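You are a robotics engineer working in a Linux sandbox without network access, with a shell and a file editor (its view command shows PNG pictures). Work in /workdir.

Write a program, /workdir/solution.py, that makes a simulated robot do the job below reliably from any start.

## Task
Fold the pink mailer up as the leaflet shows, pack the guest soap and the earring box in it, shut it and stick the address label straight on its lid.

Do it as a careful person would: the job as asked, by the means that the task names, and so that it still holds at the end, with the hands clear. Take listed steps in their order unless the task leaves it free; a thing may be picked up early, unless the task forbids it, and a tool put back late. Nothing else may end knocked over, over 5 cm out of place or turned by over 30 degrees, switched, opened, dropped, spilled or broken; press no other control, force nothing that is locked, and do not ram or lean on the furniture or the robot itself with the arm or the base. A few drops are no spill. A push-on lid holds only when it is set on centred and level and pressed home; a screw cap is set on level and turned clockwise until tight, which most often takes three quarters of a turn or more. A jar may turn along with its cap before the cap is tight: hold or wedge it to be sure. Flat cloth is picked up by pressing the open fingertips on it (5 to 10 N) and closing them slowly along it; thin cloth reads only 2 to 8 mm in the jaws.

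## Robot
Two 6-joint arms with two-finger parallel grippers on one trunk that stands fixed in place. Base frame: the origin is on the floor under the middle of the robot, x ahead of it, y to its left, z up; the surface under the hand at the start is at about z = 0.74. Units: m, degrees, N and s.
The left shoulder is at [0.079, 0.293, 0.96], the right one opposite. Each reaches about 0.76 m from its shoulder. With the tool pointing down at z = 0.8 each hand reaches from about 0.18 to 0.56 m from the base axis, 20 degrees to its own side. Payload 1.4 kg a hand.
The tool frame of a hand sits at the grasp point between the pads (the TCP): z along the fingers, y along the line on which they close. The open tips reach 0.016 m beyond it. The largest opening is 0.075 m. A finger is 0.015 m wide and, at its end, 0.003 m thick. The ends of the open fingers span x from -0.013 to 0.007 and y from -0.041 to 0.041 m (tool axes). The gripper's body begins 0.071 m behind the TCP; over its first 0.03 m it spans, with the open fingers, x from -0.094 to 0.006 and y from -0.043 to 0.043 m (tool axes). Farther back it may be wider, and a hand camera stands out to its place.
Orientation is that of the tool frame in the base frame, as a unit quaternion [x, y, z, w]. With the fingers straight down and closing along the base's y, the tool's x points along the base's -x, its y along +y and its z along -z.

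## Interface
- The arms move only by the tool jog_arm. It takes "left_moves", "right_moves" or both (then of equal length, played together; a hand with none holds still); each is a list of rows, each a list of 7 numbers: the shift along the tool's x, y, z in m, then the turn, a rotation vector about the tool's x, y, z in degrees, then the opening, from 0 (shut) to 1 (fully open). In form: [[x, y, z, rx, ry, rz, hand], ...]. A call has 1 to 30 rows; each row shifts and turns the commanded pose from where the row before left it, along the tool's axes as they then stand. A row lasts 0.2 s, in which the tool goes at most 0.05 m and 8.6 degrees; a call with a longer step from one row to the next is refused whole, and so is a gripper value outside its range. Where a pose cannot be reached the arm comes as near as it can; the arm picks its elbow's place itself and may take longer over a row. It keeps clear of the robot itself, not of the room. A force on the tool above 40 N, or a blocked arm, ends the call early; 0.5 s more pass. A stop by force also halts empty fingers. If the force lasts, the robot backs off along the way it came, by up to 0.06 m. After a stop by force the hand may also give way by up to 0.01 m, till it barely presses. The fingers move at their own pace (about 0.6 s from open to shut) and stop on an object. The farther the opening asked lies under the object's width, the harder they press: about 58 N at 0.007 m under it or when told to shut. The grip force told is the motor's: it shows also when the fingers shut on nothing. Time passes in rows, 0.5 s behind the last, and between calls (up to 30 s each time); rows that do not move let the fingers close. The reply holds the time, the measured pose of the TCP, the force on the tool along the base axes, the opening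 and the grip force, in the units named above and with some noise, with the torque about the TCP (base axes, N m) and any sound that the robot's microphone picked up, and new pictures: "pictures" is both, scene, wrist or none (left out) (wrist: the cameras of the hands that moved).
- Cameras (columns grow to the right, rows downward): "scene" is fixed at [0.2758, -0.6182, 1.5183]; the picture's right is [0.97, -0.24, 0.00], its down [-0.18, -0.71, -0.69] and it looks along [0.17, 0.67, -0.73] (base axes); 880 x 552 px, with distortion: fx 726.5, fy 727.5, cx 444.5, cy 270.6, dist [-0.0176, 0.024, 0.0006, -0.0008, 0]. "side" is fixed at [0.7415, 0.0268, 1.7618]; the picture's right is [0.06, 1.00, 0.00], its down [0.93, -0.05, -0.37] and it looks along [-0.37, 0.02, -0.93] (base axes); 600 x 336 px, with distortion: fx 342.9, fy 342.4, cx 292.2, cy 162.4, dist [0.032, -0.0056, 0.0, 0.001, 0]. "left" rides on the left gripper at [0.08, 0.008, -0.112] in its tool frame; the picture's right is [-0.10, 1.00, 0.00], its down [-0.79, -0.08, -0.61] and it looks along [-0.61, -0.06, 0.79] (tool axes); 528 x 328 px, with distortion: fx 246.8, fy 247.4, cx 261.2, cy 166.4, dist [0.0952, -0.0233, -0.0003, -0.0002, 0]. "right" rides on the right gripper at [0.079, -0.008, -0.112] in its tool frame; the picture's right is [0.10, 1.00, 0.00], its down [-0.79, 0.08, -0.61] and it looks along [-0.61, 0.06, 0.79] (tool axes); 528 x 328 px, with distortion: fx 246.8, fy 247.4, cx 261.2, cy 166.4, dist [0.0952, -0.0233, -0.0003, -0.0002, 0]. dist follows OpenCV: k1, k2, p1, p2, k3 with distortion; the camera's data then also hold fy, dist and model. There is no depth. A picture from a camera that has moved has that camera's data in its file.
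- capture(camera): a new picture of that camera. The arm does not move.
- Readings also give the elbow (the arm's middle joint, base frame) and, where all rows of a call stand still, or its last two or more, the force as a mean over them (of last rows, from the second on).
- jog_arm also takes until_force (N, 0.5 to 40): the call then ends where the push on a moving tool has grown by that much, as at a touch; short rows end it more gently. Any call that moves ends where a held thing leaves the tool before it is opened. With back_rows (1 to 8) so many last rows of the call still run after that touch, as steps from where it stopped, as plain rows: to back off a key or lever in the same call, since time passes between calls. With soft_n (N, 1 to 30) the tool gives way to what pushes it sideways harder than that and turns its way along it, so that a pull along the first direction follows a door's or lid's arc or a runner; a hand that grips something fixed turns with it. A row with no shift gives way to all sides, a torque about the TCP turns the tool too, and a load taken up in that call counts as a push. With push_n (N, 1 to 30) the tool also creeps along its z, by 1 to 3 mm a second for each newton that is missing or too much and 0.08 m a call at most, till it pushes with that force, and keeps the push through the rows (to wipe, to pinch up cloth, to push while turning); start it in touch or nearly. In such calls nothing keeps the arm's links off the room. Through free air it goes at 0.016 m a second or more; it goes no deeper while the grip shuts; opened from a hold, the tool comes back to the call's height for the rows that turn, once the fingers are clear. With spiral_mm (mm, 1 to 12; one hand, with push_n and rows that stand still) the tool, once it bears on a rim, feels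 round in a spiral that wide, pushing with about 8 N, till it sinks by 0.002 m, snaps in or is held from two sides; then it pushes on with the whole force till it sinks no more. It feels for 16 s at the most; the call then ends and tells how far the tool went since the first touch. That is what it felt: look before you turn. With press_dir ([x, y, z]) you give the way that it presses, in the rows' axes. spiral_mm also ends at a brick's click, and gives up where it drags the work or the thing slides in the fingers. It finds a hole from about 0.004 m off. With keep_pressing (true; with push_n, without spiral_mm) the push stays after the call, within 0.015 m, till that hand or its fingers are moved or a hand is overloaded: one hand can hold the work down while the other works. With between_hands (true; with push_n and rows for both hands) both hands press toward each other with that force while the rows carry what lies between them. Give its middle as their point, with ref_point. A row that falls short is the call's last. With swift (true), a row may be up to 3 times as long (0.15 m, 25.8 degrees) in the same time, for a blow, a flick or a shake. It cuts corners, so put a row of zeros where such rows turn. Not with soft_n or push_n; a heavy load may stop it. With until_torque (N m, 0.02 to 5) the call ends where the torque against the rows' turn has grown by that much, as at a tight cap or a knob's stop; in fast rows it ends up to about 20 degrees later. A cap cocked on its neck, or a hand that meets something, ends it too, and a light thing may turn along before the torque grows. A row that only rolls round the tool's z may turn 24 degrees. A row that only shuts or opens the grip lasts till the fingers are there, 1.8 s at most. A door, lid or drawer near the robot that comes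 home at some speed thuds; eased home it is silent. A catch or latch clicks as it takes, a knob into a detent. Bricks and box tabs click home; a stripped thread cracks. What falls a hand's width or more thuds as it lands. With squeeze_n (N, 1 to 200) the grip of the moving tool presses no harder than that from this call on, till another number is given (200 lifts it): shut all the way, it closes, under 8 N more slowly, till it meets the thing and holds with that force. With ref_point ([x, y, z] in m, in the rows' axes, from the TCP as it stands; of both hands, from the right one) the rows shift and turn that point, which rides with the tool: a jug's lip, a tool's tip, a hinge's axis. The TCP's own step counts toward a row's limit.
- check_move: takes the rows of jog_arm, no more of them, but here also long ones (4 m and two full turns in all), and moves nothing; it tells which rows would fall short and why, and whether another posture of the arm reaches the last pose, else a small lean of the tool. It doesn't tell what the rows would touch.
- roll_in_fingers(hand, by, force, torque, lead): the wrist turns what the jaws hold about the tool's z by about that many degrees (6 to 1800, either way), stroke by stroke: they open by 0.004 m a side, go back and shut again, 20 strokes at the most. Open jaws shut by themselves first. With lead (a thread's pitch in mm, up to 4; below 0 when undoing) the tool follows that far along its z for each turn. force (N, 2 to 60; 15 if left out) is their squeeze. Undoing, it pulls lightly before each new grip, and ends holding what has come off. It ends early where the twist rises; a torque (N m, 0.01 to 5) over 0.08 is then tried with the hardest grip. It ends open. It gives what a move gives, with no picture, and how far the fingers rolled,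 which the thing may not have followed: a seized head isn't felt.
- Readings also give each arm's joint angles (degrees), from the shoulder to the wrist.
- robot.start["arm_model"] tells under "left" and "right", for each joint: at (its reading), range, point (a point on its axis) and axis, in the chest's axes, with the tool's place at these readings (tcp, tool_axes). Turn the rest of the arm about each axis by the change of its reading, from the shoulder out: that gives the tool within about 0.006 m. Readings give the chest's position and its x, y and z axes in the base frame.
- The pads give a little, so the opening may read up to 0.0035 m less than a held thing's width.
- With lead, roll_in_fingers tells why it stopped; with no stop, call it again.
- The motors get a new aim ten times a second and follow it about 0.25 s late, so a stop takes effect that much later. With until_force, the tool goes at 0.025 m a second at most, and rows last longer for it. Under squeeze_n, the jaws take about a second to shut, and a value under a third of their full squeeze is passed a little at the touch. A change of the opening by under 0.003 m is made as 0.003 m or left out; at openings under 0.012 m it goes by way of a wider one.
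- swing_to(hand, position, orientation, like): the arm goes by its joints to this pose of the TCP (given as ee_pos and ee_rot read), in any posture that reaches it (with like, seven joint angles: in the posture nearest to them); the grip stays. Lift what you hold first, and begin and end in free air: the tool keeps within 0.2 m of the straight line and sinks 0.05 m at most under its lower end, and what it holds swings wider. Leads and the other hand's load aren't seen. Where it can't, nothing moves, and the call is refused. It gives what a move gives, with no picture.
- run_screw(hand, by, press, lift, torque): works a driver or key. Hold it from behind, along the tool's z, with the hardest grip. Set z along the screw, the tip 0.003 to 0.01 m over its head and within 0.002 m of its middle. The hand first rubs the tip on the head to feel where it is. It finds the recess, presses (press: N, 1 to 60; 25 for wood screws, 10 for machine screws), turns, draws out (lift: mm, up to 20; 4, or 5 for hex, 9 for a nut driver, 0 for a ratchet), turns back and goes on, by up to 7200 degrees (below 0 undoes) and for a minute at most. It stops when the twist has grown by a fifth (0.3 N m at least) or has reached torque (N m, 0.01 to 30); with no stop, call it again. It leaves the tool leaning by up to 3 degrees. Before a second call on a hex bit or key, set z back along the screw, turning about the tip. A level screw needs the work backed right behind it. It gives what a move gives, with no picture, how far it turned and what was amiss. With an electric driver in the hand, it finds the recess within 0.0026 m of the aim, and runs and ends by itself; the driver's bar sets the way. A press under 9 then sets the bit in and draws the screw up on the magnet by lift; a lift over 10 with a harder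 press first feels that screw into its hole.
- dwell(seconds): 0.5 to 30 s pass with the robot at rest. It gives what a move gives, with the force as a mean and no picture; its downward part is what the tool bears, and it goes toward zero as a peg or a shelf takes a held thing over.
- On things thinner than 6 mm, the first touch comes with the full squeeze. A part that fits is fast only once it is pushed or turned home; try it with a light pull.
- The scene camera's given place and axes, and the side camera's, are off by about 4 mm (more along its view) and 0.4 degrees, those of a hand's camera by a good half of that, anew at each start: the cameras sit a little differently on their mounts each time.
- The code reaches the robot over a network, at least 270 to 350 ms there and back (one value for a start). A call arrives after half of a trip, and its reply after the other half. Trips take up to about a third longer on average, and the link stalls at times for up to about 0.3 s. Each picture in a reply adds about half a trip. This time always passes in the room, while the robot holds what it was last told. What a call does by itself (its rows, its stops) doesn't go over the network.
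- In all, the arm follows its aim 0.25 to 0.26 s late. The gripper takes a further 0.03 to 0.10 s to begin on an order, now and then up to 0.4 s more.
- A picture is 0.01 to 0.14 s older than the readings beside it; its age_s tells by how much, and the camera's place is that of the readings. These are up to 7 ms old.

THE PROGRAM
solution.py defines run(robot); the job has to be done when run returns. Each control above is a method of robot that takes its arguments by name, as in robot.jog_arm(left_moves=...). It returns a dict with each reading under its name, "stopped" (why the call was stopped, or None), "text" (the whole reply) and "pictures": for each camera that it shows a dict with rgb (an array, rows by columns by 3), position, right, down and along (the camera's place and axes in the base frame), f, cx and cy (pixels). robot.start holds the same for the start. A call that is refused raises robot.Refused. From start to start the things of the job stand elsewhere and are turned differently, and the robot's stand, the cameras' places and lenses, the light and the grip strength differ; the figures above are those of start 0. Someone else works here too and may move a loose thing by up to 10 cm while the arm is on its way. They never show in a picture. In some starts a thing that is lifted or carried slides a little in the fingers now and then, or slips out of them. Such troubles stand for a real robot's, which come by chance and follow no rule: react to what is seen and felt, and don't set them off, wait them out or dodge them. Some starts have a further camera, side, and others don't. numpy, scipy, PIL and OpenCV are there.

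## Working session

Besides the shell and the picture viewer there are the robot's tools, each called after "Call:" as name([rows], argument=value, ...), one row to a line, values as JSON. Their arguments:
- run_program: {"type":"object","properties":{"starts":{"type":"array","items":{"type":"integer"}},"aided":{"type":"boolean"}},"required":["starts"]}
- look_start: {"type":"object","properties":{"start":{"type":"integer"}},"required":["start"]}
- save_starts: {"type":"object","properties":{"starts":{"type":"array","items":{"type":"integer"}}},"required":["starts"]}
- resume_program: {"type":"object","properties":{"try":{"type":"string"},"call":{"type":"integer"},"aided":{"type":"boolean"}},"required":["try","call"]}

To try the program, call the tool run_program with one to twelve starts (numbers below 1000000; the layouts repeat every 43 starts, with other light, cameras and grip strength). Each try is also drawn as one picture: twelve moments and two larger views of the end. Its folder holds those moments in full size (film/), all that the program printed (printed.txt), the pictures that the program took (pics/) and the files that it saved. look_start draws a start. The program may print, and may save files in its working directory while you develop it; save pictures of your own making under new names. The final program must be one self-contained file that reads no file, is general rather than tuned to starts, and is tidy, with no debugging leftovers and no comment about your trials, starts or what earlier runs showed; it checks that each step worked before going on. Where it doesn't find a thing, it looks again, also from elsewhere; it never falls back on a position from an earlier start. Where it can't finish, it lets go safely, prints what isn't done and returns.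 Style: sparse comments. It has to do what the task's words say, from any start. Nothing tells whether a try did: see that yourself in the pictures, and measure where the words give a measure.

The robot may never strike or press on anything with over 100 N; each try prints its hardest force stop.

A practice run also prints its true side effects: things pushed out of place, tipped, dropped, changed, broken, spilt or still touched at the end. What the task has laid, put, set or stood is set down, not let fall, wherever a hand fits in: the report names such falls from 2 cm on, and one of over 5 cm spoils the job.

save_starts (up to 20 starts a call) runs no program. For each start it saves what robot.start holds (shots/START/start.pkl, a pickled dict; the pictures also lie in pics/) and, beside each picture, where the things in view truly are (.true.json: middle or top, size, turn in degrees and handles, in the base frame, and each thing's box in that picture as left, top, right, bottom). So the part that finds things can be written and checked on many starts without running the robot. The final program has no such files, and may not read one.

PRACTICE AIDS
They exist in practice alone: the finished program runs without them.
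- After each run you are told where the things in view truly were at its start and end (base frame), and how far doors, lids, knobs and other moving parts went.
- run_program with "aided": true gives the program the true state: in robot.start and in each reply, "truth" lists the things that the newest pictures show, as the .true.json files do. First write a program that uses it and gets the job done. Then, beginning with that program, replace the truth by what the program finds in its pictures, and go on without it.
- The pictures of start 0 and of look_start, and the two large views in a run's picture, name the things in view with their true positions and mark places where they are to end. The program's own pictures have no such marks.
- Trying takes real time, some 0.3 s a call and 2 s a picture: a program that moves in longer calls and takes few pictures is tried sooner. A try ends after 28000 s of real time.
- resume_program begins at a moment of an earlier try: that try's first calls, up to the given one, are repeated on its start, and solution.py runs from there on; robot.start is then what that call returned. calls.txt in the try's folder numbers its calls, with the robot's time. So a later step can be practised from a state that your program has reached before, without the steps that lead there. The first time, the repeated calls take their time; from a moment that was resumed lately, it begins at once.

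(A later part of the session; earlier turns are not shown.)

```bash
cd /workdir; cat dev/job.py
```

```text
from core import *

FEEDER, LID = 75.0, 64.0
PALM = vec(6, 0, -71)


def flat_rim(angles):
    T = panel_poses(angles)
    return OUTLINE[[T[name][2, 2] > 0.9999 for name in OWNER]]


class Stroke:
    """Rows for one hand, laid out in the mailer's frame as the path of one fingertip."""

    def __init__(self, rig, hand, R, side=(0, 0, 0), gap=0.0):
        self.rig, self.hand = rig, hand
        self.finger = np.sign(np.round(R[:, 1] @ side, 3))
        self.p, self.R, self.gap, self.force = None, R, gap, np.zeros(3)
        self.path, self.gaps, self.forces = [], [], []
        self.floor, self.moment, self.bears = 0.0, np.zeros(3), None

    def tip(self, R, gap):
        return vec(np.clip(-1 - 30 * R[2, 0], -5, 4.5), self.finger * gap / 2, 16)

    def pose(self, p, R, gap):
        return placed(self.rig.M, p + self.floor * Z, R, self.tip(R, gap))

    def add(self, rows):
        self.path += rows
        self.gaps += [self.gap] * len(rows)
        self.forces += [self.force] * len(rows)
        return self

    def arrive(self, p, height=90, step=25.0):
        gap, self.gap, self.p = self.gap, self.rig.gap[self.hand], np.asarray(p, float)
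        self.add(self.rig.rise(self.hand, TABLE + height, step))
        self.gap = gap
        start = self.path[-1] if self.path else None
        return self.add(self.rig.cross(self.hand, self.pose(p, self.R, gap), TABLE + height, step, start))

    def to(self, p=None, R=None, gap=None, force=(0, 0, 0), step=12.0, rows=1, moment=(0, 0, 0)):
        p = self.p if p is None else np.asarray(p, float)
        R, gap = self.R if R is None else R, self.gap if gap is None else gap
        p0, R0, gap0, force0, moment0, turn = self.p, self.R, self.gap, self.force, self.moment, rotvec(R @ self.R.T)
        sizes = np.linalg.norm(p - p0) / step, np.linalg.norm(turn) / 7, abs(gap - gap0) / 20, rows
        arm = self.rig.arms[self.hand]
        bend = arm.joints_for(self.pose(p, R, gap)) - arm.joints_for(self.pose(p0, R0, gap0))
        count = int(np.ceil(max(*sizes, abs(bend[:4]).max() / max(4, step / 3)) - 1e-6))
        for s in np.arange(1, count + 1) / count:
            self.p, self.R = p0 + s * (p - p0), rot(s * turn) @ R0
            self.gap, self.force = gap0 + s * (gap - gap0), force0 + s * (force - force0)
            self.moment, axes = moment0 + s * (moment - moment0), self.rig.M[:3, :3]
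            T = self.rig.command(self.hand, self.pose(self.p, self.R, self.gap),
                                 axes @ self.force, self.tip(self.R, self.gap) if self.bears is None else self.bears, axes @ self.moment)
            self.add(self.rig.line(self.hand, [T], 45, 8.4, self.path[-1] if self.path else None))
        return self

    def reached(self):
        return at(inv(self.rig.M) @ self.rig.tool(self.hand), self.tip(self.R, self.gap)) - self.floor * Z

    def touched(self, height):
        """Takes heights from here on from the surface that the fingertip presses on."""
        error = self.reached()[2] - height
        self.floor, self.p = self.floor + error, self.p - error * Z

    def stay(self):
        """Goes on from where the fingertip now is."""
        self.p = self.reached() * (1, 1, 0) + self.p * Z

    def rebase(self):
        self.p = self.reached()
        return self

    def by(self, d, **how):
        return self.to(self.p + d, **how)

    def wait(self, rows):
        return self.to(force=self.force, rows=rows, moment=self.moment)


class Crease:
    """A crease of the flat blank, and the upright plane in which its flap is folded."""

    def __init__(self, origin, inward, length):
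        self.origin, self.inward, self.length = vec(*origin, 0), inward, length

    def point(self, u, z):
        return self.origin + u * self.inward + z * Z

    def along(self, angle):
        return Z * sin(angle) - self.inward * cos(angle)

    def arc(self, angle, radius):
        return self.origin + Z * CARD / 2 + radius * self.along(angle)

    def tilted(self, R, tilt):
        return rot(np.cross(self.inward, Z) * tilt) @ R


def upright(body, lean):
    return facing(leaning((body, lean)), body)


LABEL_PIN = facing(leaning((X, 30), (Y, -5)), X * cos(25) + Y * sin(25))


class Job(Rig):
    def __init__(self, robot):
        super().__init__(robot)
        self.calibration = Calibration(self.arms)
        self.angles = {}
        self.M = None

    def find_blank(self):
        view = self.view("scene")
        grid = table_grid((430, 0), 400, 8, CARD)
        _, M = match_blank(card_evidence(view, grid), grid, range(0, 360, 6))
        T, _, _ = view.fit(inv(view.T) @ M, OUTLINE, (12, 7, 4, 3), [30] * 3 + [2] * 3)
        M = view.T @ T
        ray = M[:3, 3] - view.T[:3, 3]
        self.M = flat_pose(*(M[:3, 3] + ray * (TABLE - M[2, 3]) / ray[2] / 2)[:2], yaw_of(M))
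        self.calibration.new_place(self.M, (7, 7, 0.6))

    def sight(self, hand, rough=False):
        """Adds a hand's picture of the flat parts of the blank to the calibration."""
        view = self.view(hand)
        given = view.T
        if self.width(hand) > OPEN - 1:
            self.calibration.add_fingers(hand, view, self.reading(hand))
        view.T, M, rim = self.camera(hand, view), self.M, flat_rim(self.angles)
        if rough:
            grid = table_grid(M[:2, 3], 330, 5, CARD)
            _, M = match_blank(card_evidence(view, grid), grid, yaw_of(M) + np.arange(-12, 13, 3))
        reaches = (22, 14, 8, 5, 3, 3) if rough else (12, 7, 4, 3)
        T, info, good = view.fit(inv(view.T) @ M, rim, reaches, [25] * 3 + [5] * 3)
        if good.sum() > 40:
            self.calibration.add(hand, self.joints(hand), given, T, info)

    def calibrate(self):
        centre = flat_pose(max(self.M[0, 3], 380), self.M[1, 3], -90)
        for k, (p, lean, body) in enumerate((
                ((170, -40, 170), [], (-0.8, 0.6)),
                ((175, 40, 110), [(-X, 15)], (-1, -0.4)),
                ((120, -110, 110), [(-X, 30)], (0, 1)),
                ((175, -20, 100), [(Y, 30)], (-1, 0.1)))):
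            paths = {}
            for h, s in SIDE.items():
                flip = vec(s, 1, 1)
                R = facing(leaning(*lean) * flip, vec(*body, 0) * flip)
                paths[h] = self.cross(h, self.eased(h, placed(centre, p * flip, R)), TABLE + 100)
            self.play(paths, rest=1, pictures="wrist")
            for h in HANDS:
                self.sight(h, rough=k == 0)
            self.M = self.calibration.solve()

    def locate(self):
        pass

    def run(self, *strokes, **options):
        paths = {s.hand: s.path for s in strokes}
        gaps = {s.hand: [self.gap[s.hand]] + s.gaps for s in strokes}
        for s in strokes:
            s.path, s.gaps, s.forces = [], [], []
        return self.play(paths, gaps, **options)

    def here(self, hand):
        """A stroke that begins where the hand is."""
        T = inv(self.M) @ self.tool(hand)
        stroke = Stroke(self, hand, T[:3, :3], gap=self.gap[hand])
        stroke.p = stroke.reached()
        return stroke

    def pin(self, hand, p, force=9, height=100, lean=25, tilt=8, heading=0, above=14):
        """Shut fingers, leaning away from the other hand, that press on the card."""
        inward = -SIDE[hand] * X
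        R = facing(leaning((inward, lean), (Y, tilt)), inward * cos(heading) + Y * sin(heading))
        p = vec(*p, CARD)[:3]
        high = pose(Z * above) @ placed(self.M, p, R)
        R = self.M[:3, :3].T @ self.eased(hand, high)[:3, :3]
        stroke = Stroke(self, hand, R).arrive(p + (above - CARD) * Z, height)
        return stroke.to(p, step=6).to(force=-Z * force, rows=2)

    def aside(self, hand, height=120):
        s, square = SIDE[hand], inv(self.M) @ flat_pose(*self.M[:2, 3], -90)
        T = self.eased(hand, placed(self.M @ square, (s * 210, -40, 140), upright(unit((-s, 1, 0)), 10)))
        return Stroke(self, hand, self.M[:3, :3].T @ T[:3, :3], gap=OPEN).arrive(at(square, (s * 210, -40, 140)), height)

    def clear(self):
        strokes = [self.aside(hand) for hand in HANDS]
        self.run(*(stroke.wait(1) for stroke in strokes), pictures="wrist")
        for hand in HANDS:
            drift = offset(inv(self.aim[hand]) @ self.reading(hand))
            if np.linalg.norm(drift[:3]) > 9 or np.linalg.norm(drift[3:]) > 3:
                self.aim[hand] = self.reading(hand)
                self.adrift.add(hand)
        self.settle()
        self.locate()

    def stance(self, hand, crease, body, lean, *keys):
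        """Tool axes for work on a crease: leaning along it no more than it takes to reach the keys (u, z, tilt)."""
        for lean in range(lean, 40, 3):
            R = upright(body, lean)
            if self.reaches(hand, *(placed(self.M, crease.point(u, z), crease.tilted(R, tilt)) for u, z, tilt in keys)):
                return R
        raise Unreachable("a flap is out of reach")

    def catch(self, hand, crease, R, pin, push=6):
        """Sets one fingertip on the table and lets it slide up against a flat flap's cut edge."""
        length = crease.length
        stroke = Stroke(self, hand, crease.tilted(R, 4), -crease.inward, OPEN)
        stroke.arrive(crease.point(-length - 6, 10), 70).to(crease.point(-length - 6, -2), force=-7 * Z, step=5)
        self.run(stroke.wait(1))
        stroke.touched(0)
        stroke.to(crease.point(-length, 0), force=push * crease.inward - 7 * Z, rows=2)
        stroke.to(force=push * crease.inward - Z, rows=5)
        self.brace(pin, stroke)
        return stroke

    def brace(self, pin, stroke, share=0.6):
        """Lets the pinning hand lean against the stroke's push, row by row."""
        for force in stroke.forces[len(pin.path):]:
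            pin.to(force=pin.force * Z - share * force * (1, 1, 0), rows=1, step=200)

    def carry(self, stroke, pin, crease, R, keys):
        """Takes a flap through the keys: angle, radius less its length, tilt, opening, thrust along it, push across it."""
        for angle, short, tilt, gap, thrust, push in keys:
            force = push * crease.along(angle + 90) - thrust * crease.along(angle)
            stroke.to(crease.arc(angle, crease.length - short) - Z, crease.tilted(R, tilt), gap, force, step=18)
        self.brace(pin, stroke)

    def let_up(self, stroke, pin, crease, start=155):
        for angle in range(start, 60, -20):
            stroke.to(crease.arc(angle, crease.length - 8), step=20)
        stroke.to(crease.arc(70, crease.length + 25), step=20)
        self.brace(pin, stroke)
        self.run(stroke, pin, pictures="wrist")

    def fold_back_ear(self, hand, thrust=10):
        s = SIDE[hand]
        crease = Crease((s * 90, 76), -s * X, 49)
        R = self.stance(hand, crease, Y, 3, (30, 50, 0), (60, 5, 20))
        pin = self.pin(OTHER[hand], (-s * 46, 82), 20, lean=30)
        self.run(pin, self.aside(hand), pictures="wrist")
        self.locate()
        pin.stay()
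        if self.angles.get(hand + " back ear", 0) < 12:
            stroke = self.catch(hand, crease, R, pin)
            self.carry(stroke, pin, crease, R, [(angle, 0, 4, OPEN, share * thrust, 1)
                                                for angle, share in ((8, 0.8), (20, 1), (35, 1), (50, 0.8))])
            self.carry(stroke, pin, crease, R, ((68, 0, 6, 55, 5, 2), (88, 4, 12, 35, 3, 2)))
        else:
            stroke = Stroke(self, hand, crease.tilted(R, 20), -crease.inward, 35).arrive(crease.point(-58, 4), 70)
            self.carry(stroke, pin, crease, R, [(angle, short, 20, 35, 0, 1) for angle, short in ((4, 4), (20, 7), (45, 10), (68, 10), (88, 10))])
        self.run(stroke, pin, pictures="wrist")
        self.carry(stroke, pin, crease, R, [(angle, 10, 20, 25, 0, push) for angle, push in ((108, 2), (130, 3), (150, 3), (172, 9))])
        self.run(stroke, pin, pictures="wrist")
        self.let_up(stroke, pin, crease)

    def crease_back(self, hand):
        """Bends the back wall up once, so that the base rocks off the table when that wall is pressed down."""
        stroke, lean = self.take_back_ear(hand, 0, (34, 31), 0)
        turn = 62 - lean
        self.turn_back(stroke, turn)
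        self.run(stroke, pictures="wrist")
        self.turn_back(stroke, -0.55 * turn, 3)
        self.run(stroke.to(gap=36).wait(1).by(vec(0, -15, 55), step=25), pictures="wrist")

    def scoop(self, hand, crease, R, u, z, tilt=29):
        """Slides one open finger down past a raised edge at (u, z) and in under it."""
        slope = sin(tilt) / cos(tilt)
        stroke = Stroke(self, hand, crease.tilted(R, tilt), -crease.inward, OPEN)
        stroke.arrive(crease.point(u - 12 - 10 * slope, z + 10), 125)
        stroke.to(crease.point(u - 9 + (z - 8) * slope, 8), step=15)
        return stroke.to(crease.point(u + 3 + (z - 8) * slope, 8))

    def fold_front(self, hand):
        """Gets a finger under the front wall while the base is rocked up, then folds the wall right over."""
        s = SIDE[hand]
        crease, R = Crease((s * 40, -51.5), Y, 60.5), upright(-s * X, 26)
        on_base = lambda: self.pin(OTHER[hand], (-s * 30, 21), 22, 50, lean=33, tilt=-4, heading=35, above=26)
        raised = self.angles["front"] > 25
        pin = on_base() if raised else self.pin(OTHER[hand], (-s * 25, 84), 12, lean=32, tilt=-4, heading=30, above=28)
        self.run(pin, self.aside(hand), pictures="wrist")
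        self.locate()
        pin.stay()
        _, y, z = at(self.rocked(not raised) @ self.in_panel("front"), (0, -112, 0))
        stroke = self.scoop(hand, crease, R, y + 51.5, min(z, 60))
        self.run(stroke, pictures="wrist")
        if not raised:
            pin = on_base()
            self.run(pin, pictures="wrist")
            self.locate()
            pin.stay()
        self.carry(stroke, pin, crease, R, (
            (34, 16, 28, OPEN, 0, 4), (56, 14, 28, 65, 0, 5), (76, 14, 24, 50, 0, 6),
            (94, 13, 21, 38, 0, 6), (112, 13, 21, 30, 0, 6)))
        self.run(stroke, pin, pictures="wrist")
        self.locate()
        if self.angles["front"] < 75:
            raise Trouble("the front wall did not come up")
        pin.stay()
        self.carry(stroke, pin, crease, R, [(angle, 10, 21, 25, 0, push) for angle, push in ((134, 7), (148, 10), (154, 18))])
        self.run(stroke.wait(1), pin, pictures="wrist")
        self.let_up(stroke, pin, crease, 135)

    def rocked(self, pinned=True):
        """The base's pose while the back wall is pinned flat."""
        return about(vec(0, 51.5, CARD / 2), -X * self.angles["back"] * pinned)

    def crease_side(self, hand):
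        """Gets a finger under the end of a side flap while the base is rocked up, and bends the flap up."""
        s = SIDE[hand]
        self.run(self.pin(OTHER[hand], (-s * 30, 84), 14, 110, lean=18, tilt=-3, heading=10, above=30), self.aside(hand), pictures="wrist")
        self.locate()
        base, flap = self.rocked(), Crease((s * 93.3, -30), -s * X, 128)
        _, y, z = at(base, flap.origin)
        crease = Crease((s * 93.3, y), -s * X, 128)
< truncated lines 318-363 >
...wait(1), pictures="wrist")
            self.locate()

    def raise_back(self, hand, goal):
        """Turns the back wall up by its ears, hand over hand; this hand ends holding it down."""
        first, lean = self.take_back_ear(OTHER[hand], 0, (34, 31), 0)
        angle = 56 - lean
        self.turn_back(first, angle)
        self.run(first, pictures="wrist")
        self.locate()
        second, _ = self.take_back_ear(hand, angle, (38, 27), 4)
        self.run(first.to(gap=36).wait(1).by(vec(0, -12, 50), step=25), pictures="wrist")
        self.turn_back(second, 91 - angle)
        self.run(second.to(force=-14 * Z, rows=2), self.aside(OTHER[hand]), pictures="wrist")
        self.locate()
        if self.angles["back"] < 84:
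            self.turn_back(second, min(20, 93 - self.angles["back"]))
            self.run(second.to(force=-16 * Z, rows=2), pictures="wrist")
            self.locate()
        shift = at(inv(self.M), goal[:3, 3]) * (1, 1, 0)
        if np.linalg.norm(shift) > 18:
            self.run(second.rebase().by(shift, force=-7 * Z, step=8).wait(1), pictures="wrist")
            self.locate()
        self.run(second.rebase().to(force=-16 * Z, rows=2).wait(1), pictures="wrist")
        self.locate()
        return second

    def roll_side(self, hand):
        """Scoops a side flap up and turns its inner wall over the ears, down into the box."""
        s = SIDE[hand]
        crease, R = Crease((s * 93.3, 18), -s * X, 61), upright(Y, 48)
        low = max(self.angles[hand + " wall"] - 9, 4)
        stroke = Stroke(self, hand, crease.tilted(R, 42), crease.inward).arrive(crease.arc(low, 146), 125)
        self.run(stroke.to(crease.arc(low, 112)), pictures="wrist")
        for angle, radius, gap in ((25, 110, 0), (40, 110, 0), (54, 108, 10), (68, 103, 30), (82, 98, 50), (94, 95, 62)):
            if angle > low:
                stroke.to(crease.arc(angle, radius), gap=gap, step=16)
        self.run(stroke.to(crease.point(24, 92), gap=70).to(crease.point(40, 78), crease.tilted(R, 40), 70), pictures="wrist")
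        for u, z, tilt, gap in ((50, 57, 24, 63), (49, 36, 10, 56), (40, 24, 2, 46), (31, 19, 0, 37)):
            stroke.to(crease.point(u, z), crease.tilted(R, tilt), gap)
        self.run(stroke, pictures="wrist", squeeze_n=200)
        self.run(stroke.to(crease.point(14, 22) + 14 * Y, gap=21, rows=3).wait(1), pictures="wrist")
        stroke.p[1] += np.clip(35 - stroke.reached()[1], -8, 8)
        self.run(stroke.by(-10 * Z, rows=3).wait(1), pictures="wrist")
        self.run(stroke.by(s * 10 * X + Z, gap=0, rows=2).wait(2), pictures="wrist")
        stroke.finger, stroke.bears = 0, PALM
        return stroke

    def push_front(self, hand, holder):
        """Pushes the front wall upright; the other hand's pinch on the ears then keeps it there."""
        s, out = SIDE[hand], 50 * cos(min(self.angles["front"], 88))
        R = upright(unit((-0.25 * s, 1, 0)), 42)
        stroke = Stroke(self, hand, R).arrive((s * 45, -68 - out, 48), 105).to((s * 45, -55 - out, 48))
        self.run(stroke, pictures="wrist")
        stroke.to((s * 45, -54, 48), force=14 * Y - 3 * Z, rows=3).wait(2)
        self.run(stroke, holder.to(force=-14 * Z - 6 * Y, rows=3), pictures="wrist")
        self.run(stroke.to((s * 45, -62, 48), rows=2).by(vec(0, -18, 12)), holder.to(force=-12 * Z, rows=2), pictures="wrist")

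    def clicked(self):
        return "click" in str(self.reply.get("heard", ""))

    def lock_side(self, stroke):
        """Eases the pinch so that the palm presses the rolled edge down till its tab clicks home."""
        locked = self.clicked()
        for force, squeeze in ((18, 6), (23, 6), (23, 4)):
            if not locked:
                stroke.p[2] = stroke.reached()[2]
                self.run(stroke.to(force=-force * Z, rows=2).wait(3), squeeze_n=squeeze, pictures="wrist")
                locked = self.clicked()
        stroke.p[2] = stroke.reached()[2]
        self.run(stroke.to(force=-10 * Z, rows=2).wait(2), squeeze_n=200, pictures="wrist")
        return locked or self.clicked()

    def let_go(self, stroke, gap=30):
        stroke.to(rows=1).to(gap=gap).wait(1)
        self.run(stroke.by(vec(0, -16, 75), step=25), pictures="wrist")

    def in_panel(self, name):
        return panel_poses(self.angles)[name]

    def lid_pose(self, hand, lean):
        """The lid's frame, and tool axes that close across the lid with the fingers leaning in from the hand's side."""
        F, s = self.in_panel("lid"), SIDE[hand]
        return F, F[:3, :3] @ facing(vec(-s * sin(lean), -cos(lean), 0), vec(-s, 1, 0))

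    def hold_lid(self, hand):
        s, (F, R) = SIDE[hand], self.lid_pose(hand, 70)
        stroke = Stroke(self, hand, R, gap=50).arrive(at(F, (s * 165, 165, 1.5)), 110)
        stroke.to(at(F, (s * 120, 156, 1.5)), step=20).to(at(F, (s * 64, 154, 1.5)), step=20)
        self.run(stroke.to(gap=0).wait(1), squeeze_n=200, pictures="wrist")
        return stroke

    def fold_over(self, hand, holder, hinge, out, lean, push):
        """One finger sweeps a flap of the standing lid round its crease, then the two pinch it flat."""
        F, R = self.lid_pose(hand, lean)
        along = lambda angle: F[:3, :3] @ (out * cos(angle) + Z * sin(angle))
        spot = lambda angle, radius: at(F, (*hinge, CARD / 2)) + radius * along(angle)
        stroke = Stroke(self, hand, R, F[:3, 2]).arrive(spot(-24, 76), 110).to(spot(-36, 44), step=18)
        for angle, gap, share in ((-12, 0, 0.2), (8, 18, 0.6), (30, 34, 0.9), (55, 48, 1), (80, 56, 1), (103, 56, 1), (125, 48, 0.8)):
            stroke.to(spot(angle, 36), gap=gap, force=share * push * along(angle + 90))
        self.brace(holder, stroke, 1)
        self.run(stroke, holder, pictures="wrist")
        stroke.to(spot(150, 35), gap=24, force=-0.4 * push * along(0)).to(spot(175, 34), gap=0, rows=2).wait(1)
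        self.brace(holder, stroke, 1)
        self.run(stroke, holder, squeeze_n=200, pictures="wrist")
        return stroke, [(spot(angle, radius), None, gap) for angle, radius, gap in ((140, 34, 32), (105, 36, 46), (70, 42, 52), (28, 82, 52))]

    def leave(self, stroke, way):
        for key in way:
            stroke.to(*key, step=18)
        self.run(stroke, pictures="wrist")

    def fold_lid_flaps(self):
        holder = self.hold_lid("left")
        self.locate()
        self.leave(*self.fold_over("right", holder, (25, 212.1), Y, 55, 5))
        self.run(self.aside("right", 200), pictures="wrist")
        self.locate()
        right = self.fold_over("right", holder, (82.1, 148), X, 70, 3)
        self.run(holder.to(gap=40).by(-115 * X, step=25), pictures="wrist")
        self.locate()
        left = self.fold_over("left", right[0], (-82.1, 148), -X, 70, 3)
        self.leave(*left)
        shift = (at(inv(self.M), (375, -35, TABLE))) * (1, 1, 0)
        self.leave(right[0].by(shift, step=15), [(p + shift, R, gap) for p, R, gap in right[1]])

    def shut_lid(self, hand):
        """One hand squeezes the tuck flap toward the lid and steers it in; the other presses the lid home."""
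        s, R = SIDE[hand], upright(-SIDE[hand] * X, 25)
        fold = lambda lid, tuck: panel_poses({"back": 90, "lid": lid, "tuck": tuck})

        def grip(lid, tuck):
            T = fold(lid, tuck)
            front = at(T["tuck"], (s * 42, 241, 0))
            d = at(T["lid"], (s * 42, 180, 0)) - front
            return front, rot(X * max(0, np.degrees(np.arctan2(d[2], d[1])))) @ R, np.linalg.norm(d)

        lid, tuck = self.angles["lid"] + self.angles["back"] - 90, self.angles["tuck"]
        stroke = Stroke(self, hand, R, -Y, 60).arrive(grip(lid, tuck)[0] + 20 * Z, 190)
        for angle in np.linspace(lid, max(lid, 42), 6):
            stroke.to(grip(angle, tuck + 5)[0])
        self.run(stroke, pictures="wrist")
        for key in ((44, 100), (43, 118), (44, 134), (54, 134), (64, 134), (72, 132)):
            stroke.to(*grip(*key), step=8)
            self.run(stroke, pictures="wrist", squeeze_n=15)
        self.locate()
        spot = lambda lid: at(fold(lid, 90)["lid"], (-s * 48, 172, 0))
        press = self.pin(OTHER[hand], spot(74), 4, 130, lean=33, tilt=-5)
        self.run(press, pictures="wrist")
        self.run(stroke.to(gap=stroke.gap + 6).by(-70 * stroke.R[:, 2], step=15), pictures="wrist")
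        self.run(press.to(spot(82), force=-6 * Z, rows=2).to(spot(90), force=-22 * Z, rows=4).wait(1), pictures="wrist")
        self.run(press.to(rows=2).by(50 * Z, step=15), pictures="wrist")

    def carry_thing(self, hand, start, goal, lean, width):
        """Takes a flat thing across its X, from one pose to another (both in the mailer's frame)."""
        tip, R = vec(0, 4, 6), upright(Y, lean)
        stroke = Stroke(self, hand, start[:3, :3] @ R, gap=OPEN).arrive(at(start, tip + 30 * Z), 120)
        self.run(stroke.to(at(start, tip)).wait(1), pictures="wrist")
        self.run(stroke.to(gap=0).wait(5), squeeze_n=16, pictures="wrist")
        if abs(self.width(hand) - width) > 6:
            raise Trouble("the fingers missed a thing")
        above = at(goal, tip + 72 * Z)
        stroke = Stroke(self, hand, goal[:3, :3] @ R).arrive((SIDE[hand] * 170, -70, 110), 110)
        stroke.to(above - 40 * Y + 10 * Z, step=35).to(above, step=20)
        self.run(stroke.wait(1), pictures="wrist")
        self.run(stroke.to(at(goal, tip), force=-2 * Z).wait(1), pictures="wrist")
        stroke.to(gap=width + 9, rows=1).wait(2).to(above - 10 * Y, step=20).by(vec(0, -50, 30), step=25)
        self.run(stroke, pictures="wrist")

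    def slide(self, way, span, height, row, force=7):
        """Two fingertips press on the blank and take it through the places in way."""
        moves = [inv(self.M) @ M for M in way]
        across = self.M[:3, :3].T @ rot(-Z * yaw_of(moves[-1]) / 2) @ -Y
        strokes = []
        for hand, s in SIDE.items():
            p = s * span * across + vec(0, row, height)
            tips = [at(M, p) for M in (self.M, *way)]
            far = max(tips, key=lambda t: np.linalg.norm((t - self.arms[hand].points[0])[:2]))
            R = facing(leaning((-s * across, 62 - 0.45 * span)), -s * across)
            R = self.M[:3, :3].T @ self.eased(hand, placed(np.eye(4), far + Z * 30, self.M[:3, :3] @ R))[:3, :3]
            strokes.append(Stroke(self, hand, R).arrive(p + Z * 12, 90 + height / 2).to(p - Z * 3, force=-3 * Z, step=6).wait(1))
        self.run(*strokes)
        for stroke in strokes:
            stroke.touched(height)
            p, R = stroke.p * (1, 1, 0) + Z * height, stroke.R
            for T in moves:
                lead = 0.5 * force * unit((at(T, p) - stroke.p) * (1, 1, 0) + 1e-6)
                stroke.to(at(T, p), rot(Z * yaw_of(T) / 2) @ R, force=lead - force * Z, step=40)
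        self.run(*strokes)
        for _ in range(2):
            lags = [(stroke.p - stroke.reached()) * (1, 1, 0) for stroke in strokes]
            if max(map(np.linalg.norm, lags)) > 6:
                self.run(*(stroke.to(force=stroke.force + np.clip(0.3 * lag, -3, 3), rows=2)
                           for stroke, lag in zip(strokes, lags)))
        for stroke in strokes:
            stroke.to(stroke.reached() * (1, 1, 0) + Z * height, force=-force * Z, rows=2).to(rows=2).by(Z * 30, step=15)
        self.run(*strokes)
        self.M = way[-1]

    def bring(self, goal, span=88, height=CARD, row=0):
        for _ in range(6):
            turn = wrap(yaw_of(goal) - yaw_of(self.M))
            shift = goal[:3, 3] - self.M[:3, 3]
            if abs(turn) < 6 and np.linalg.norm(shift[:2]) < 20:
                return
            parts = max(1, np.ceil(abs(turn) / 68))
            count = int(max(abs(turn) / parts / 5, np.linalg.norm(shift) / 12, 2))
            self.slide([pose(self.M[:3, 3] + s * shift, rot(Z * s * turn / parts) @ self.M[:3, :3])
                        for s in np.arange(1, count + 1) / count], span, height, row)
            self.clear()


    def label_poses(self, F, R, height):
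        p = vec(-31 * np.sign(R[0, 0]), -20, height + 3)
        return [placed(F, p + d, R) for d in (0 * Z, -35 * R[:, 2] * (1, 1, 0), vec(0, -15, 50))]

    def label_plan(self, label):
        """Tool axes that reach the label's free edge, and a place for the mailer where they reach its lid."""
        grips = [(pitch, turn, side) for pitch in (15, 22, 30, 38, 46) for turn in (0, 15, -15, 30, -30) for side in (1, -1)]
        places = [(x, y, turn) for x in (420, 460, 500) for y in (-25, -70, 20) for turn in range(-60, 76, 15)]
        for pitch, turn, side in sorted(grips, key=lambda g: g[0] + 0.4 * abs(g[1])):
            grip = lambda pitch: rot(-X * pitch) @ rot(Z * turn) @ facing(Y, side * X)
            take, lay = grip(pitch), grip(max(pitch, 23))
            if self.reaches("right", *self.label_poses(label, take, FEEDER), room=10):
                for x, y, turn in sorted(places, key=lambda p: p[0] + abs(p[1] + 25) + 2 * abs(p[2])):
                    M = flat_pose(x, y, turn - 90)
                    poses, pin = self.label_poses(M @ pose(20 * X), lay, LID), placed(M, (-8, 22, LID), LABEL_PIN)
                    if self.reaches("right", *poses, room=20) and self.reaches("left", pin, pose(Z * 40) @ pin) \
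                            and min(self.apart(pin, T) for T in poses[:2]) > 30:
                        return take, lay, M
        raise Unreachable("the label is out of reach")

    def pinch_label(self, R):
        p = vec(-31 * np.sign(R[0, 0]) - 6 * R[0, 2], -20, FEEDER - 10 * R[2, 2])
        stroke = Stroke(self, "right", R, gap=24).arrive(p - 35 * R[:, 2] * (1, 1, 0), 150)
        self.run(stroke.to(p, step=8), pictures="wrist")
        self.run(stroke.to(p + 0.6 * (p - stroke.reached())).wait(1))
        self.run(stroke.to(gap=0).wait(2), squeeze_n=200, pictures="wrist")
        return stroke

    def lay_label(self, R, grip):
        centre = vec(20, 0, LID)
        p = centre + grip
        stroke = Stroke(self, "right", R).arrive(p + 45 * Z, 160)
        self.run(stroke, pictures="wrist")
        self.run(stroke.to(p + 20 * Z).wait(1), pictures="wrist")
        self.run(stroke.to(p + 8 * Z, step=5).wait(1), pictures="wrist")
        pin = self.pin("left", centre + (-28, 22, 0), 6, 130, lean=30, tilt=-5, heading=25)
        self.run(pin, pictures="wrist")
        self.run(stroke.to(gap=8).by(3 * Z).wait(1), pictures="wrist")
        self.run(stroke.by(-30 * R[:, 2] * (1, 1, 0), step=6), pictures="wrist")
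        self.run(stroke.by(vec(30, -5, 30), step=20).by(vec(130, 0, 10), step=35), pictures="wrist")
        self.run(self.aside("right", 130), pin.to(rows=1).by(vec(-20, 0, 25)))
        pin = self.pin("left", centre + (30, 22, 0), 6, 80, lean=20)
        for x, y in ((0, 22), (0, 0), (30, 0), (30, -22), (0, -22), (-30, -22), (-30, 0)):
            pin.to(rows=1).by(12 * Z).to(centre + (x, y, 12), step=30).by(-12 * Z).to(force=-6 * Z).wait(1)
        self.run(pin.to().by(50 * Z, step=20), pictures="wrist")
```

```bash
cd /workdir; sed -n 316,365p dev/job.py; cat dev/first.py
```

```text
        _, y, z = at(base, flap.origin)
        crease = Crease((s * 93.3, y), -s * X, 128)
        R = self.stance(hand, crease, Y, 3, (-130, 8, 29))
        stroke = self.scoop(hand, crease, R, -128, z + 128 * sin(self.angles[hand + " wall"]))
        for angle, radius in ((2, 112), (14, 110), (28, 110), (42, 110), (55, 110), (67, 110), (78, 110)):
            stroke.to(at(base, flap.arc(angle, radius)), force=1.5 * flap.along(angle + 90), step=22)
        self.run(stroke, pictures="wrist")
        self.run(stroke.to(at(base, flap.arc(56, 116)), step=25).to(at(base, flap.arc(46, 160)), step=22), pictures="wrist")

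    def fold_front_ear(self, hand):
        s = SIDE[hand]
        self.run(self.pin(OTHER[hand], (-s * 48, 20), 20, lean=27, above=22), self.aside(hand), pictures="wrist")
        self.locate()
        lean = max(0.0, 58 * cos(self.angles.get("front", 88)))
        key = lambda x, y, z, tilt, gap: ((s * x, y, z), rot(X * tilt) @ upright(-s * X, 28), gap)
        way = [key(126, -82 - lean, 16, 12, 0), key(134, -56, 16, 18, 0), key(130, -36, 17, 18, 0),
               key(118, -22, 22, 14, 42 + lean), key(97, -16, 26, 6, 42 + lean / 2), key(75, -22, 28, 0, 35),
               key(62, -34, 28, 0, 22)]
        stroke = Stroke(self, hand, way[0][1], Y).arrive(way[0][0])
        for k in way[1:]:
            stroke.to(*k)
        self.run(stroke.to(*key(58, -48, 28, 0, 4)).wait(1), pictures="wrist")
        for p, R, gap in way[:2:-1]:
            stroke.to(p, R, gap + 3, step=18)
        self.run(stroke.by(Z * 65, step=30), pictures="wrist")

    def take_back_ear(self, hand, angle, spot, lean):
        """Pinches a back ear at a spot (along the wall, off the wall) while the back wall stands at that angle."""
        p = at(panel_poses({"back": angle})["back"], (SIDE[hand] * 88.5, 51.5 + spot[0], spot[1]))
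        while lean < 20 and not self.reaches(hand, placed(self.M, p + 40 * Z, upright(Y, lean))):
            lean += 2
        stroke = Stroke(self, hand, upright(Y, lean), gap=36).arrive(p, 115)
        self.run(stroke.to(gap=0).wait(1), squeeze_n=200, pictures="wrist")
        return stroke, lean

    def turn_back(self, stroke, by, steps=10, force=3):
        T = about(vec(0, 51.5, CARD / 2), X * by / steps)
        for _ in range(steps):
            stroke.to(at(T, stroke.p), T[:3, :3] @ stroke.R, force=-force * Z)

    def trim_back(self, stroke):
        """Leaves the lid leaning back a little, so that its wings stay clear of the side flaps."""
        for _ in range(4):
            lack = 87 - self.angles["back"] - max(self.angles["lid"], 0) / 2
            if abs(lack) < 1.7:
                return
            self.turn_back(stroke, np.clip(1.2 * lack, -8, 15), 2, 14)
            self.run(stroke.wait(1), pictures="wrist")
            self.locate()

"aided top level for experiments"
from job import *
from harness import *
def attempt(j,f,*a,**k):
    try: f(*a,**k); ok=True
    except Trouble as e: j.robot.say('TROUBLE',f.__name__,e,[f'{x.name}:{x.lineno}' for x in traceback.extract_tb(e.__traceback__)][1:5]); ok=False
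    for _ in range(2):
        try: j.clear(); break
        except Trouble as e: j.robot.say('TROUBLE clear',e)
    j.robot.capture(camera='scene'); j.locate()
    return ok
fake=lambda j:isinstance(j.robot.rb,Fake)
def until(j,test,f,*a,n=2,sets={}):
    for _ in range(n):
        if not test():
            attempt(j,f,*a)
            if fake(j): j.robot.A.update(sets); j.locate()
    if not test(): raise Trouble('gave up '+f.__name__)
def thing(j,n):
    t=j.robot.O.get(n) or common.load(startno()%43)[1][n]
    return j.bias@flat_pose(1000*t['centre'][0],1000*t['centre'][1],t['yaw'])
def square(j):
    j.robot.say('   at',j.M[:2,3],round(yaw_of(j.M)))
    if abs(yaw_of(j.M)+90)>6 or np.linalg.norm(j.M[:2,3]-j.work)>20: attempt(j,j.bring,flat_pose(*j.work,-90),62,3,20); j.robot.say('   at',j.M[:2,3],round(yaw_of(j.M)))
def lock(j,st):
    ok=j.lock_side(st); j.robot.say('   locked',ok); j.robot.capture(camera='side' if 'side' in common.load(startno()%43)[0]['pictures'] else 'scene'); j.locate()
    return ok
def creases(j):
    A=lambda n:j.robot.A.get(n,0)
    for h in HANDS[::-1]: until(j,lambda:A(h+' back ear')>70,j.fold_back_ear,h,n=3,sets={h+' back ear':90})
    until(j,lambda:A('back')>13,j.crease_back,'right',sets={'back':20})
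    if fake(j): j.fold_front=lambda h:0
    until(j,lambda:A('front')>68,j.fold_front,'left',n=3,sets={'front':80})
    square(j)
    for h in HANDS: until(j,lambda:A(h+' front ear')>70,j.fold_front_ear,h,sets={h+' front ear':90})
    square(j)
    for h in HANDS: until(j,lambda:A(h+' wall')>15,j.crease_side,h,n=3,sets={h+' wall':35})
def walls(j,hold=None):
    if fake(j): Stroke.rebase=lambda s:s
    hold=hold or j.raise_back('right',flat_pose(max(j.work[0],388),j.work[1],-90))
    if not fake(j): j.trim_back(hold)
    a=j.roll_side('left')
    if not fake(j) and j.robot.A['left wall']<80: raise Trouble('sweep failed')
    def press(): j.turn_back(hold,max(1,92-j.angles['back']),2,16); j.run(hold.wait(1),pictures='wrist'); j.locate()
    ok=False
    if j.angles['front']>90: press(); ok=lock(j,a)
    if not ok:
        j.let_go(hold); j.locate(); a.rebase(); j.push_front('right',a); j.robot.capture(camera='scene'); j.locate()
        B=j.angles['back'] if not fake(j) else 84
        hold,_=j.take_back_ear('right',B,(38,27),int(B-50)); j.run(a.wait(2),squeeze_n=20); press()
        if j.angles['back']<89 and not fake(j): press()
        ok=lock(j,a)
    j.let_go(hold); j.locate(); j.robot.capture(camera='side'); j.locate()
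    b=j.roll_side('right'); lock(j,b); j.let_go(a,24); j.run(j.aside('left'),pictures='wrist'); j.locate(); b.bears=None
    goal=flat_pose(408,np.clip(j.M[1,3],-10,15),-90); T=inv(j.M)@goal
    b.rebase(); b.R=(inv(j.M)@j.tool('right'))[:3,:3]
    j.run(b.to(force=-2*Z).to(at(T,b.p),T[:3,:3]@b.R,force=-2*Z).wait(1),pictures='wrist')
    if fake(j): j.M=goal; b.p=at(inv(T),b.p)
    j.locate(); b.rebase(); b.R=(inv(j.M)@j.tool('right'))[:3,:3]; j.let_go(b,24)
    if fake(j): j.robot.A.update({'back':90,'left wall':90,'right wall':90})
def pack(j):
    for n,w,x in (('guest soap',45,-36),('earring box',50,28)):
        I=inv(j.M)@thing(j,n); goal=pose((x,2,CARD))
        for a in sorted(range(0,360,90),key=lambda a:abs(wrap(yaw_of(I)+a+45))):
            if n=='guest soap' and a%180==0: continue
            T=pose(I[:3,3]*(1,1,0),rot(Z*(yaw_of(I)+a)))
            lean=next((l for l in (32,20,8) if j.reaches('left',*[placed(j.M@T,(0,4,z),upright(Y,l)) for z in (6,60)])),None)
            if lean==32: break
        j.robot.say('   pack',n,round(yaw_of(T)),lean)
        if fake(j): j.width=lambda h:w
        try: j.carry_thing('left',T,goal,32,w); j.locate()
        except Trouble as e: j.robot.say('TROUBLE carry',e)
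def label_look(j):
    rim=panel_rim([(-45,-33),(45,-33),(45,33),(-45,33)],3); rim[:,0,2]=0
    j.run(Stroke(j,'right',j.M[:3,:3].T@j.eased('right',placed(j.M,(0,-30,130),upright(Y,25)))[:3,:3],gap=OPEN).arrive((0,-30,130),130).wait(1),pictures='wrist')
    if not fake(j):
        v=j.view('right'); v.T=j.camera('right',v); v.pink=v.log.min(2); v.dark=-9
        T,_,good=v.fit(inv(v.T)@j.M@pose((0,0,75.3)),rim,(22,12,6,3,3),[15]*3+[2]*3); P=v.T@T
        M=pose(P[:3,3]-Z*75,rot(Z*yaw_of(P))); j.robot.say('   label fit',offset(inv(j.M)@M),good.mean()); j.bias=M@inv(j.M)@j.bias; j.M=M
class Free(Exception): pass
def release(j,st):
    p0,R=st.p,st.R; z0=st.reached()[2]
    def go(tag,check=True,**k):
        try: j.run(st.wait(1),pictures='wrist',**k)
        except Blocked: pass
        t=j.robot.O.get('address label'); f=j.robot.O.get('label feeder'); up=st.reached()[2]-z0
        j.robot.say('   ',tag,'up',round(up,1),'tilt',t and t['tilt'],f and f['tilt'])
        if check and up>19 and not fake(j): raise Free
    def roll(a):
        st.to(p0,R); T=about(vec(p0[0],0,75),Y*a); st.to(at(T,p0),T[:3,:3]@R,rows=abs(a)/4); go(f'roll {a}',False)
        st.to(p0+3*Z,R,rows=abs(a)/5); go('unroll',False); st.to(p0+28*Z); go('lift')
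    try:
        st.to(p0+28*Z); go('up')
        for a in (12,-12,17,-17):
            try: roll(a)
            except Unreachable: pass
    except Free: return True
    return fake(j)
def label(j,lay):
    take,layR,M=j.label_plan(thing(j,'address label')); j.robot.say('   plan',take[:,2]*10,take[:,0]*10,M[:2,3],round(yaw_of(M)))
    if lay: attempt(j,j.bring,M,60,LID)
    M,b=j.M,j.bias
    try:
        j.M=thing(j,'address label'); label_look(j)
        st=j.pinch_label(take); grip=st.p*(1,1,0)+3*Z
        free=release(j,st); j.robot.say('   FREE',free)
        if not free: j.run(st.to(grip+75*Z,take).to(gap=20).wait(2)); j.run(st.by(-50*Y),pictures='wrist'); return
        j.run(st.by(vec(0,-12,25)),pictures='wrist'); j.robot.capture(camera='scene')
    finally: j.M,j.bias=M,b
    if lay: j.lay_label(layR,grip)
```

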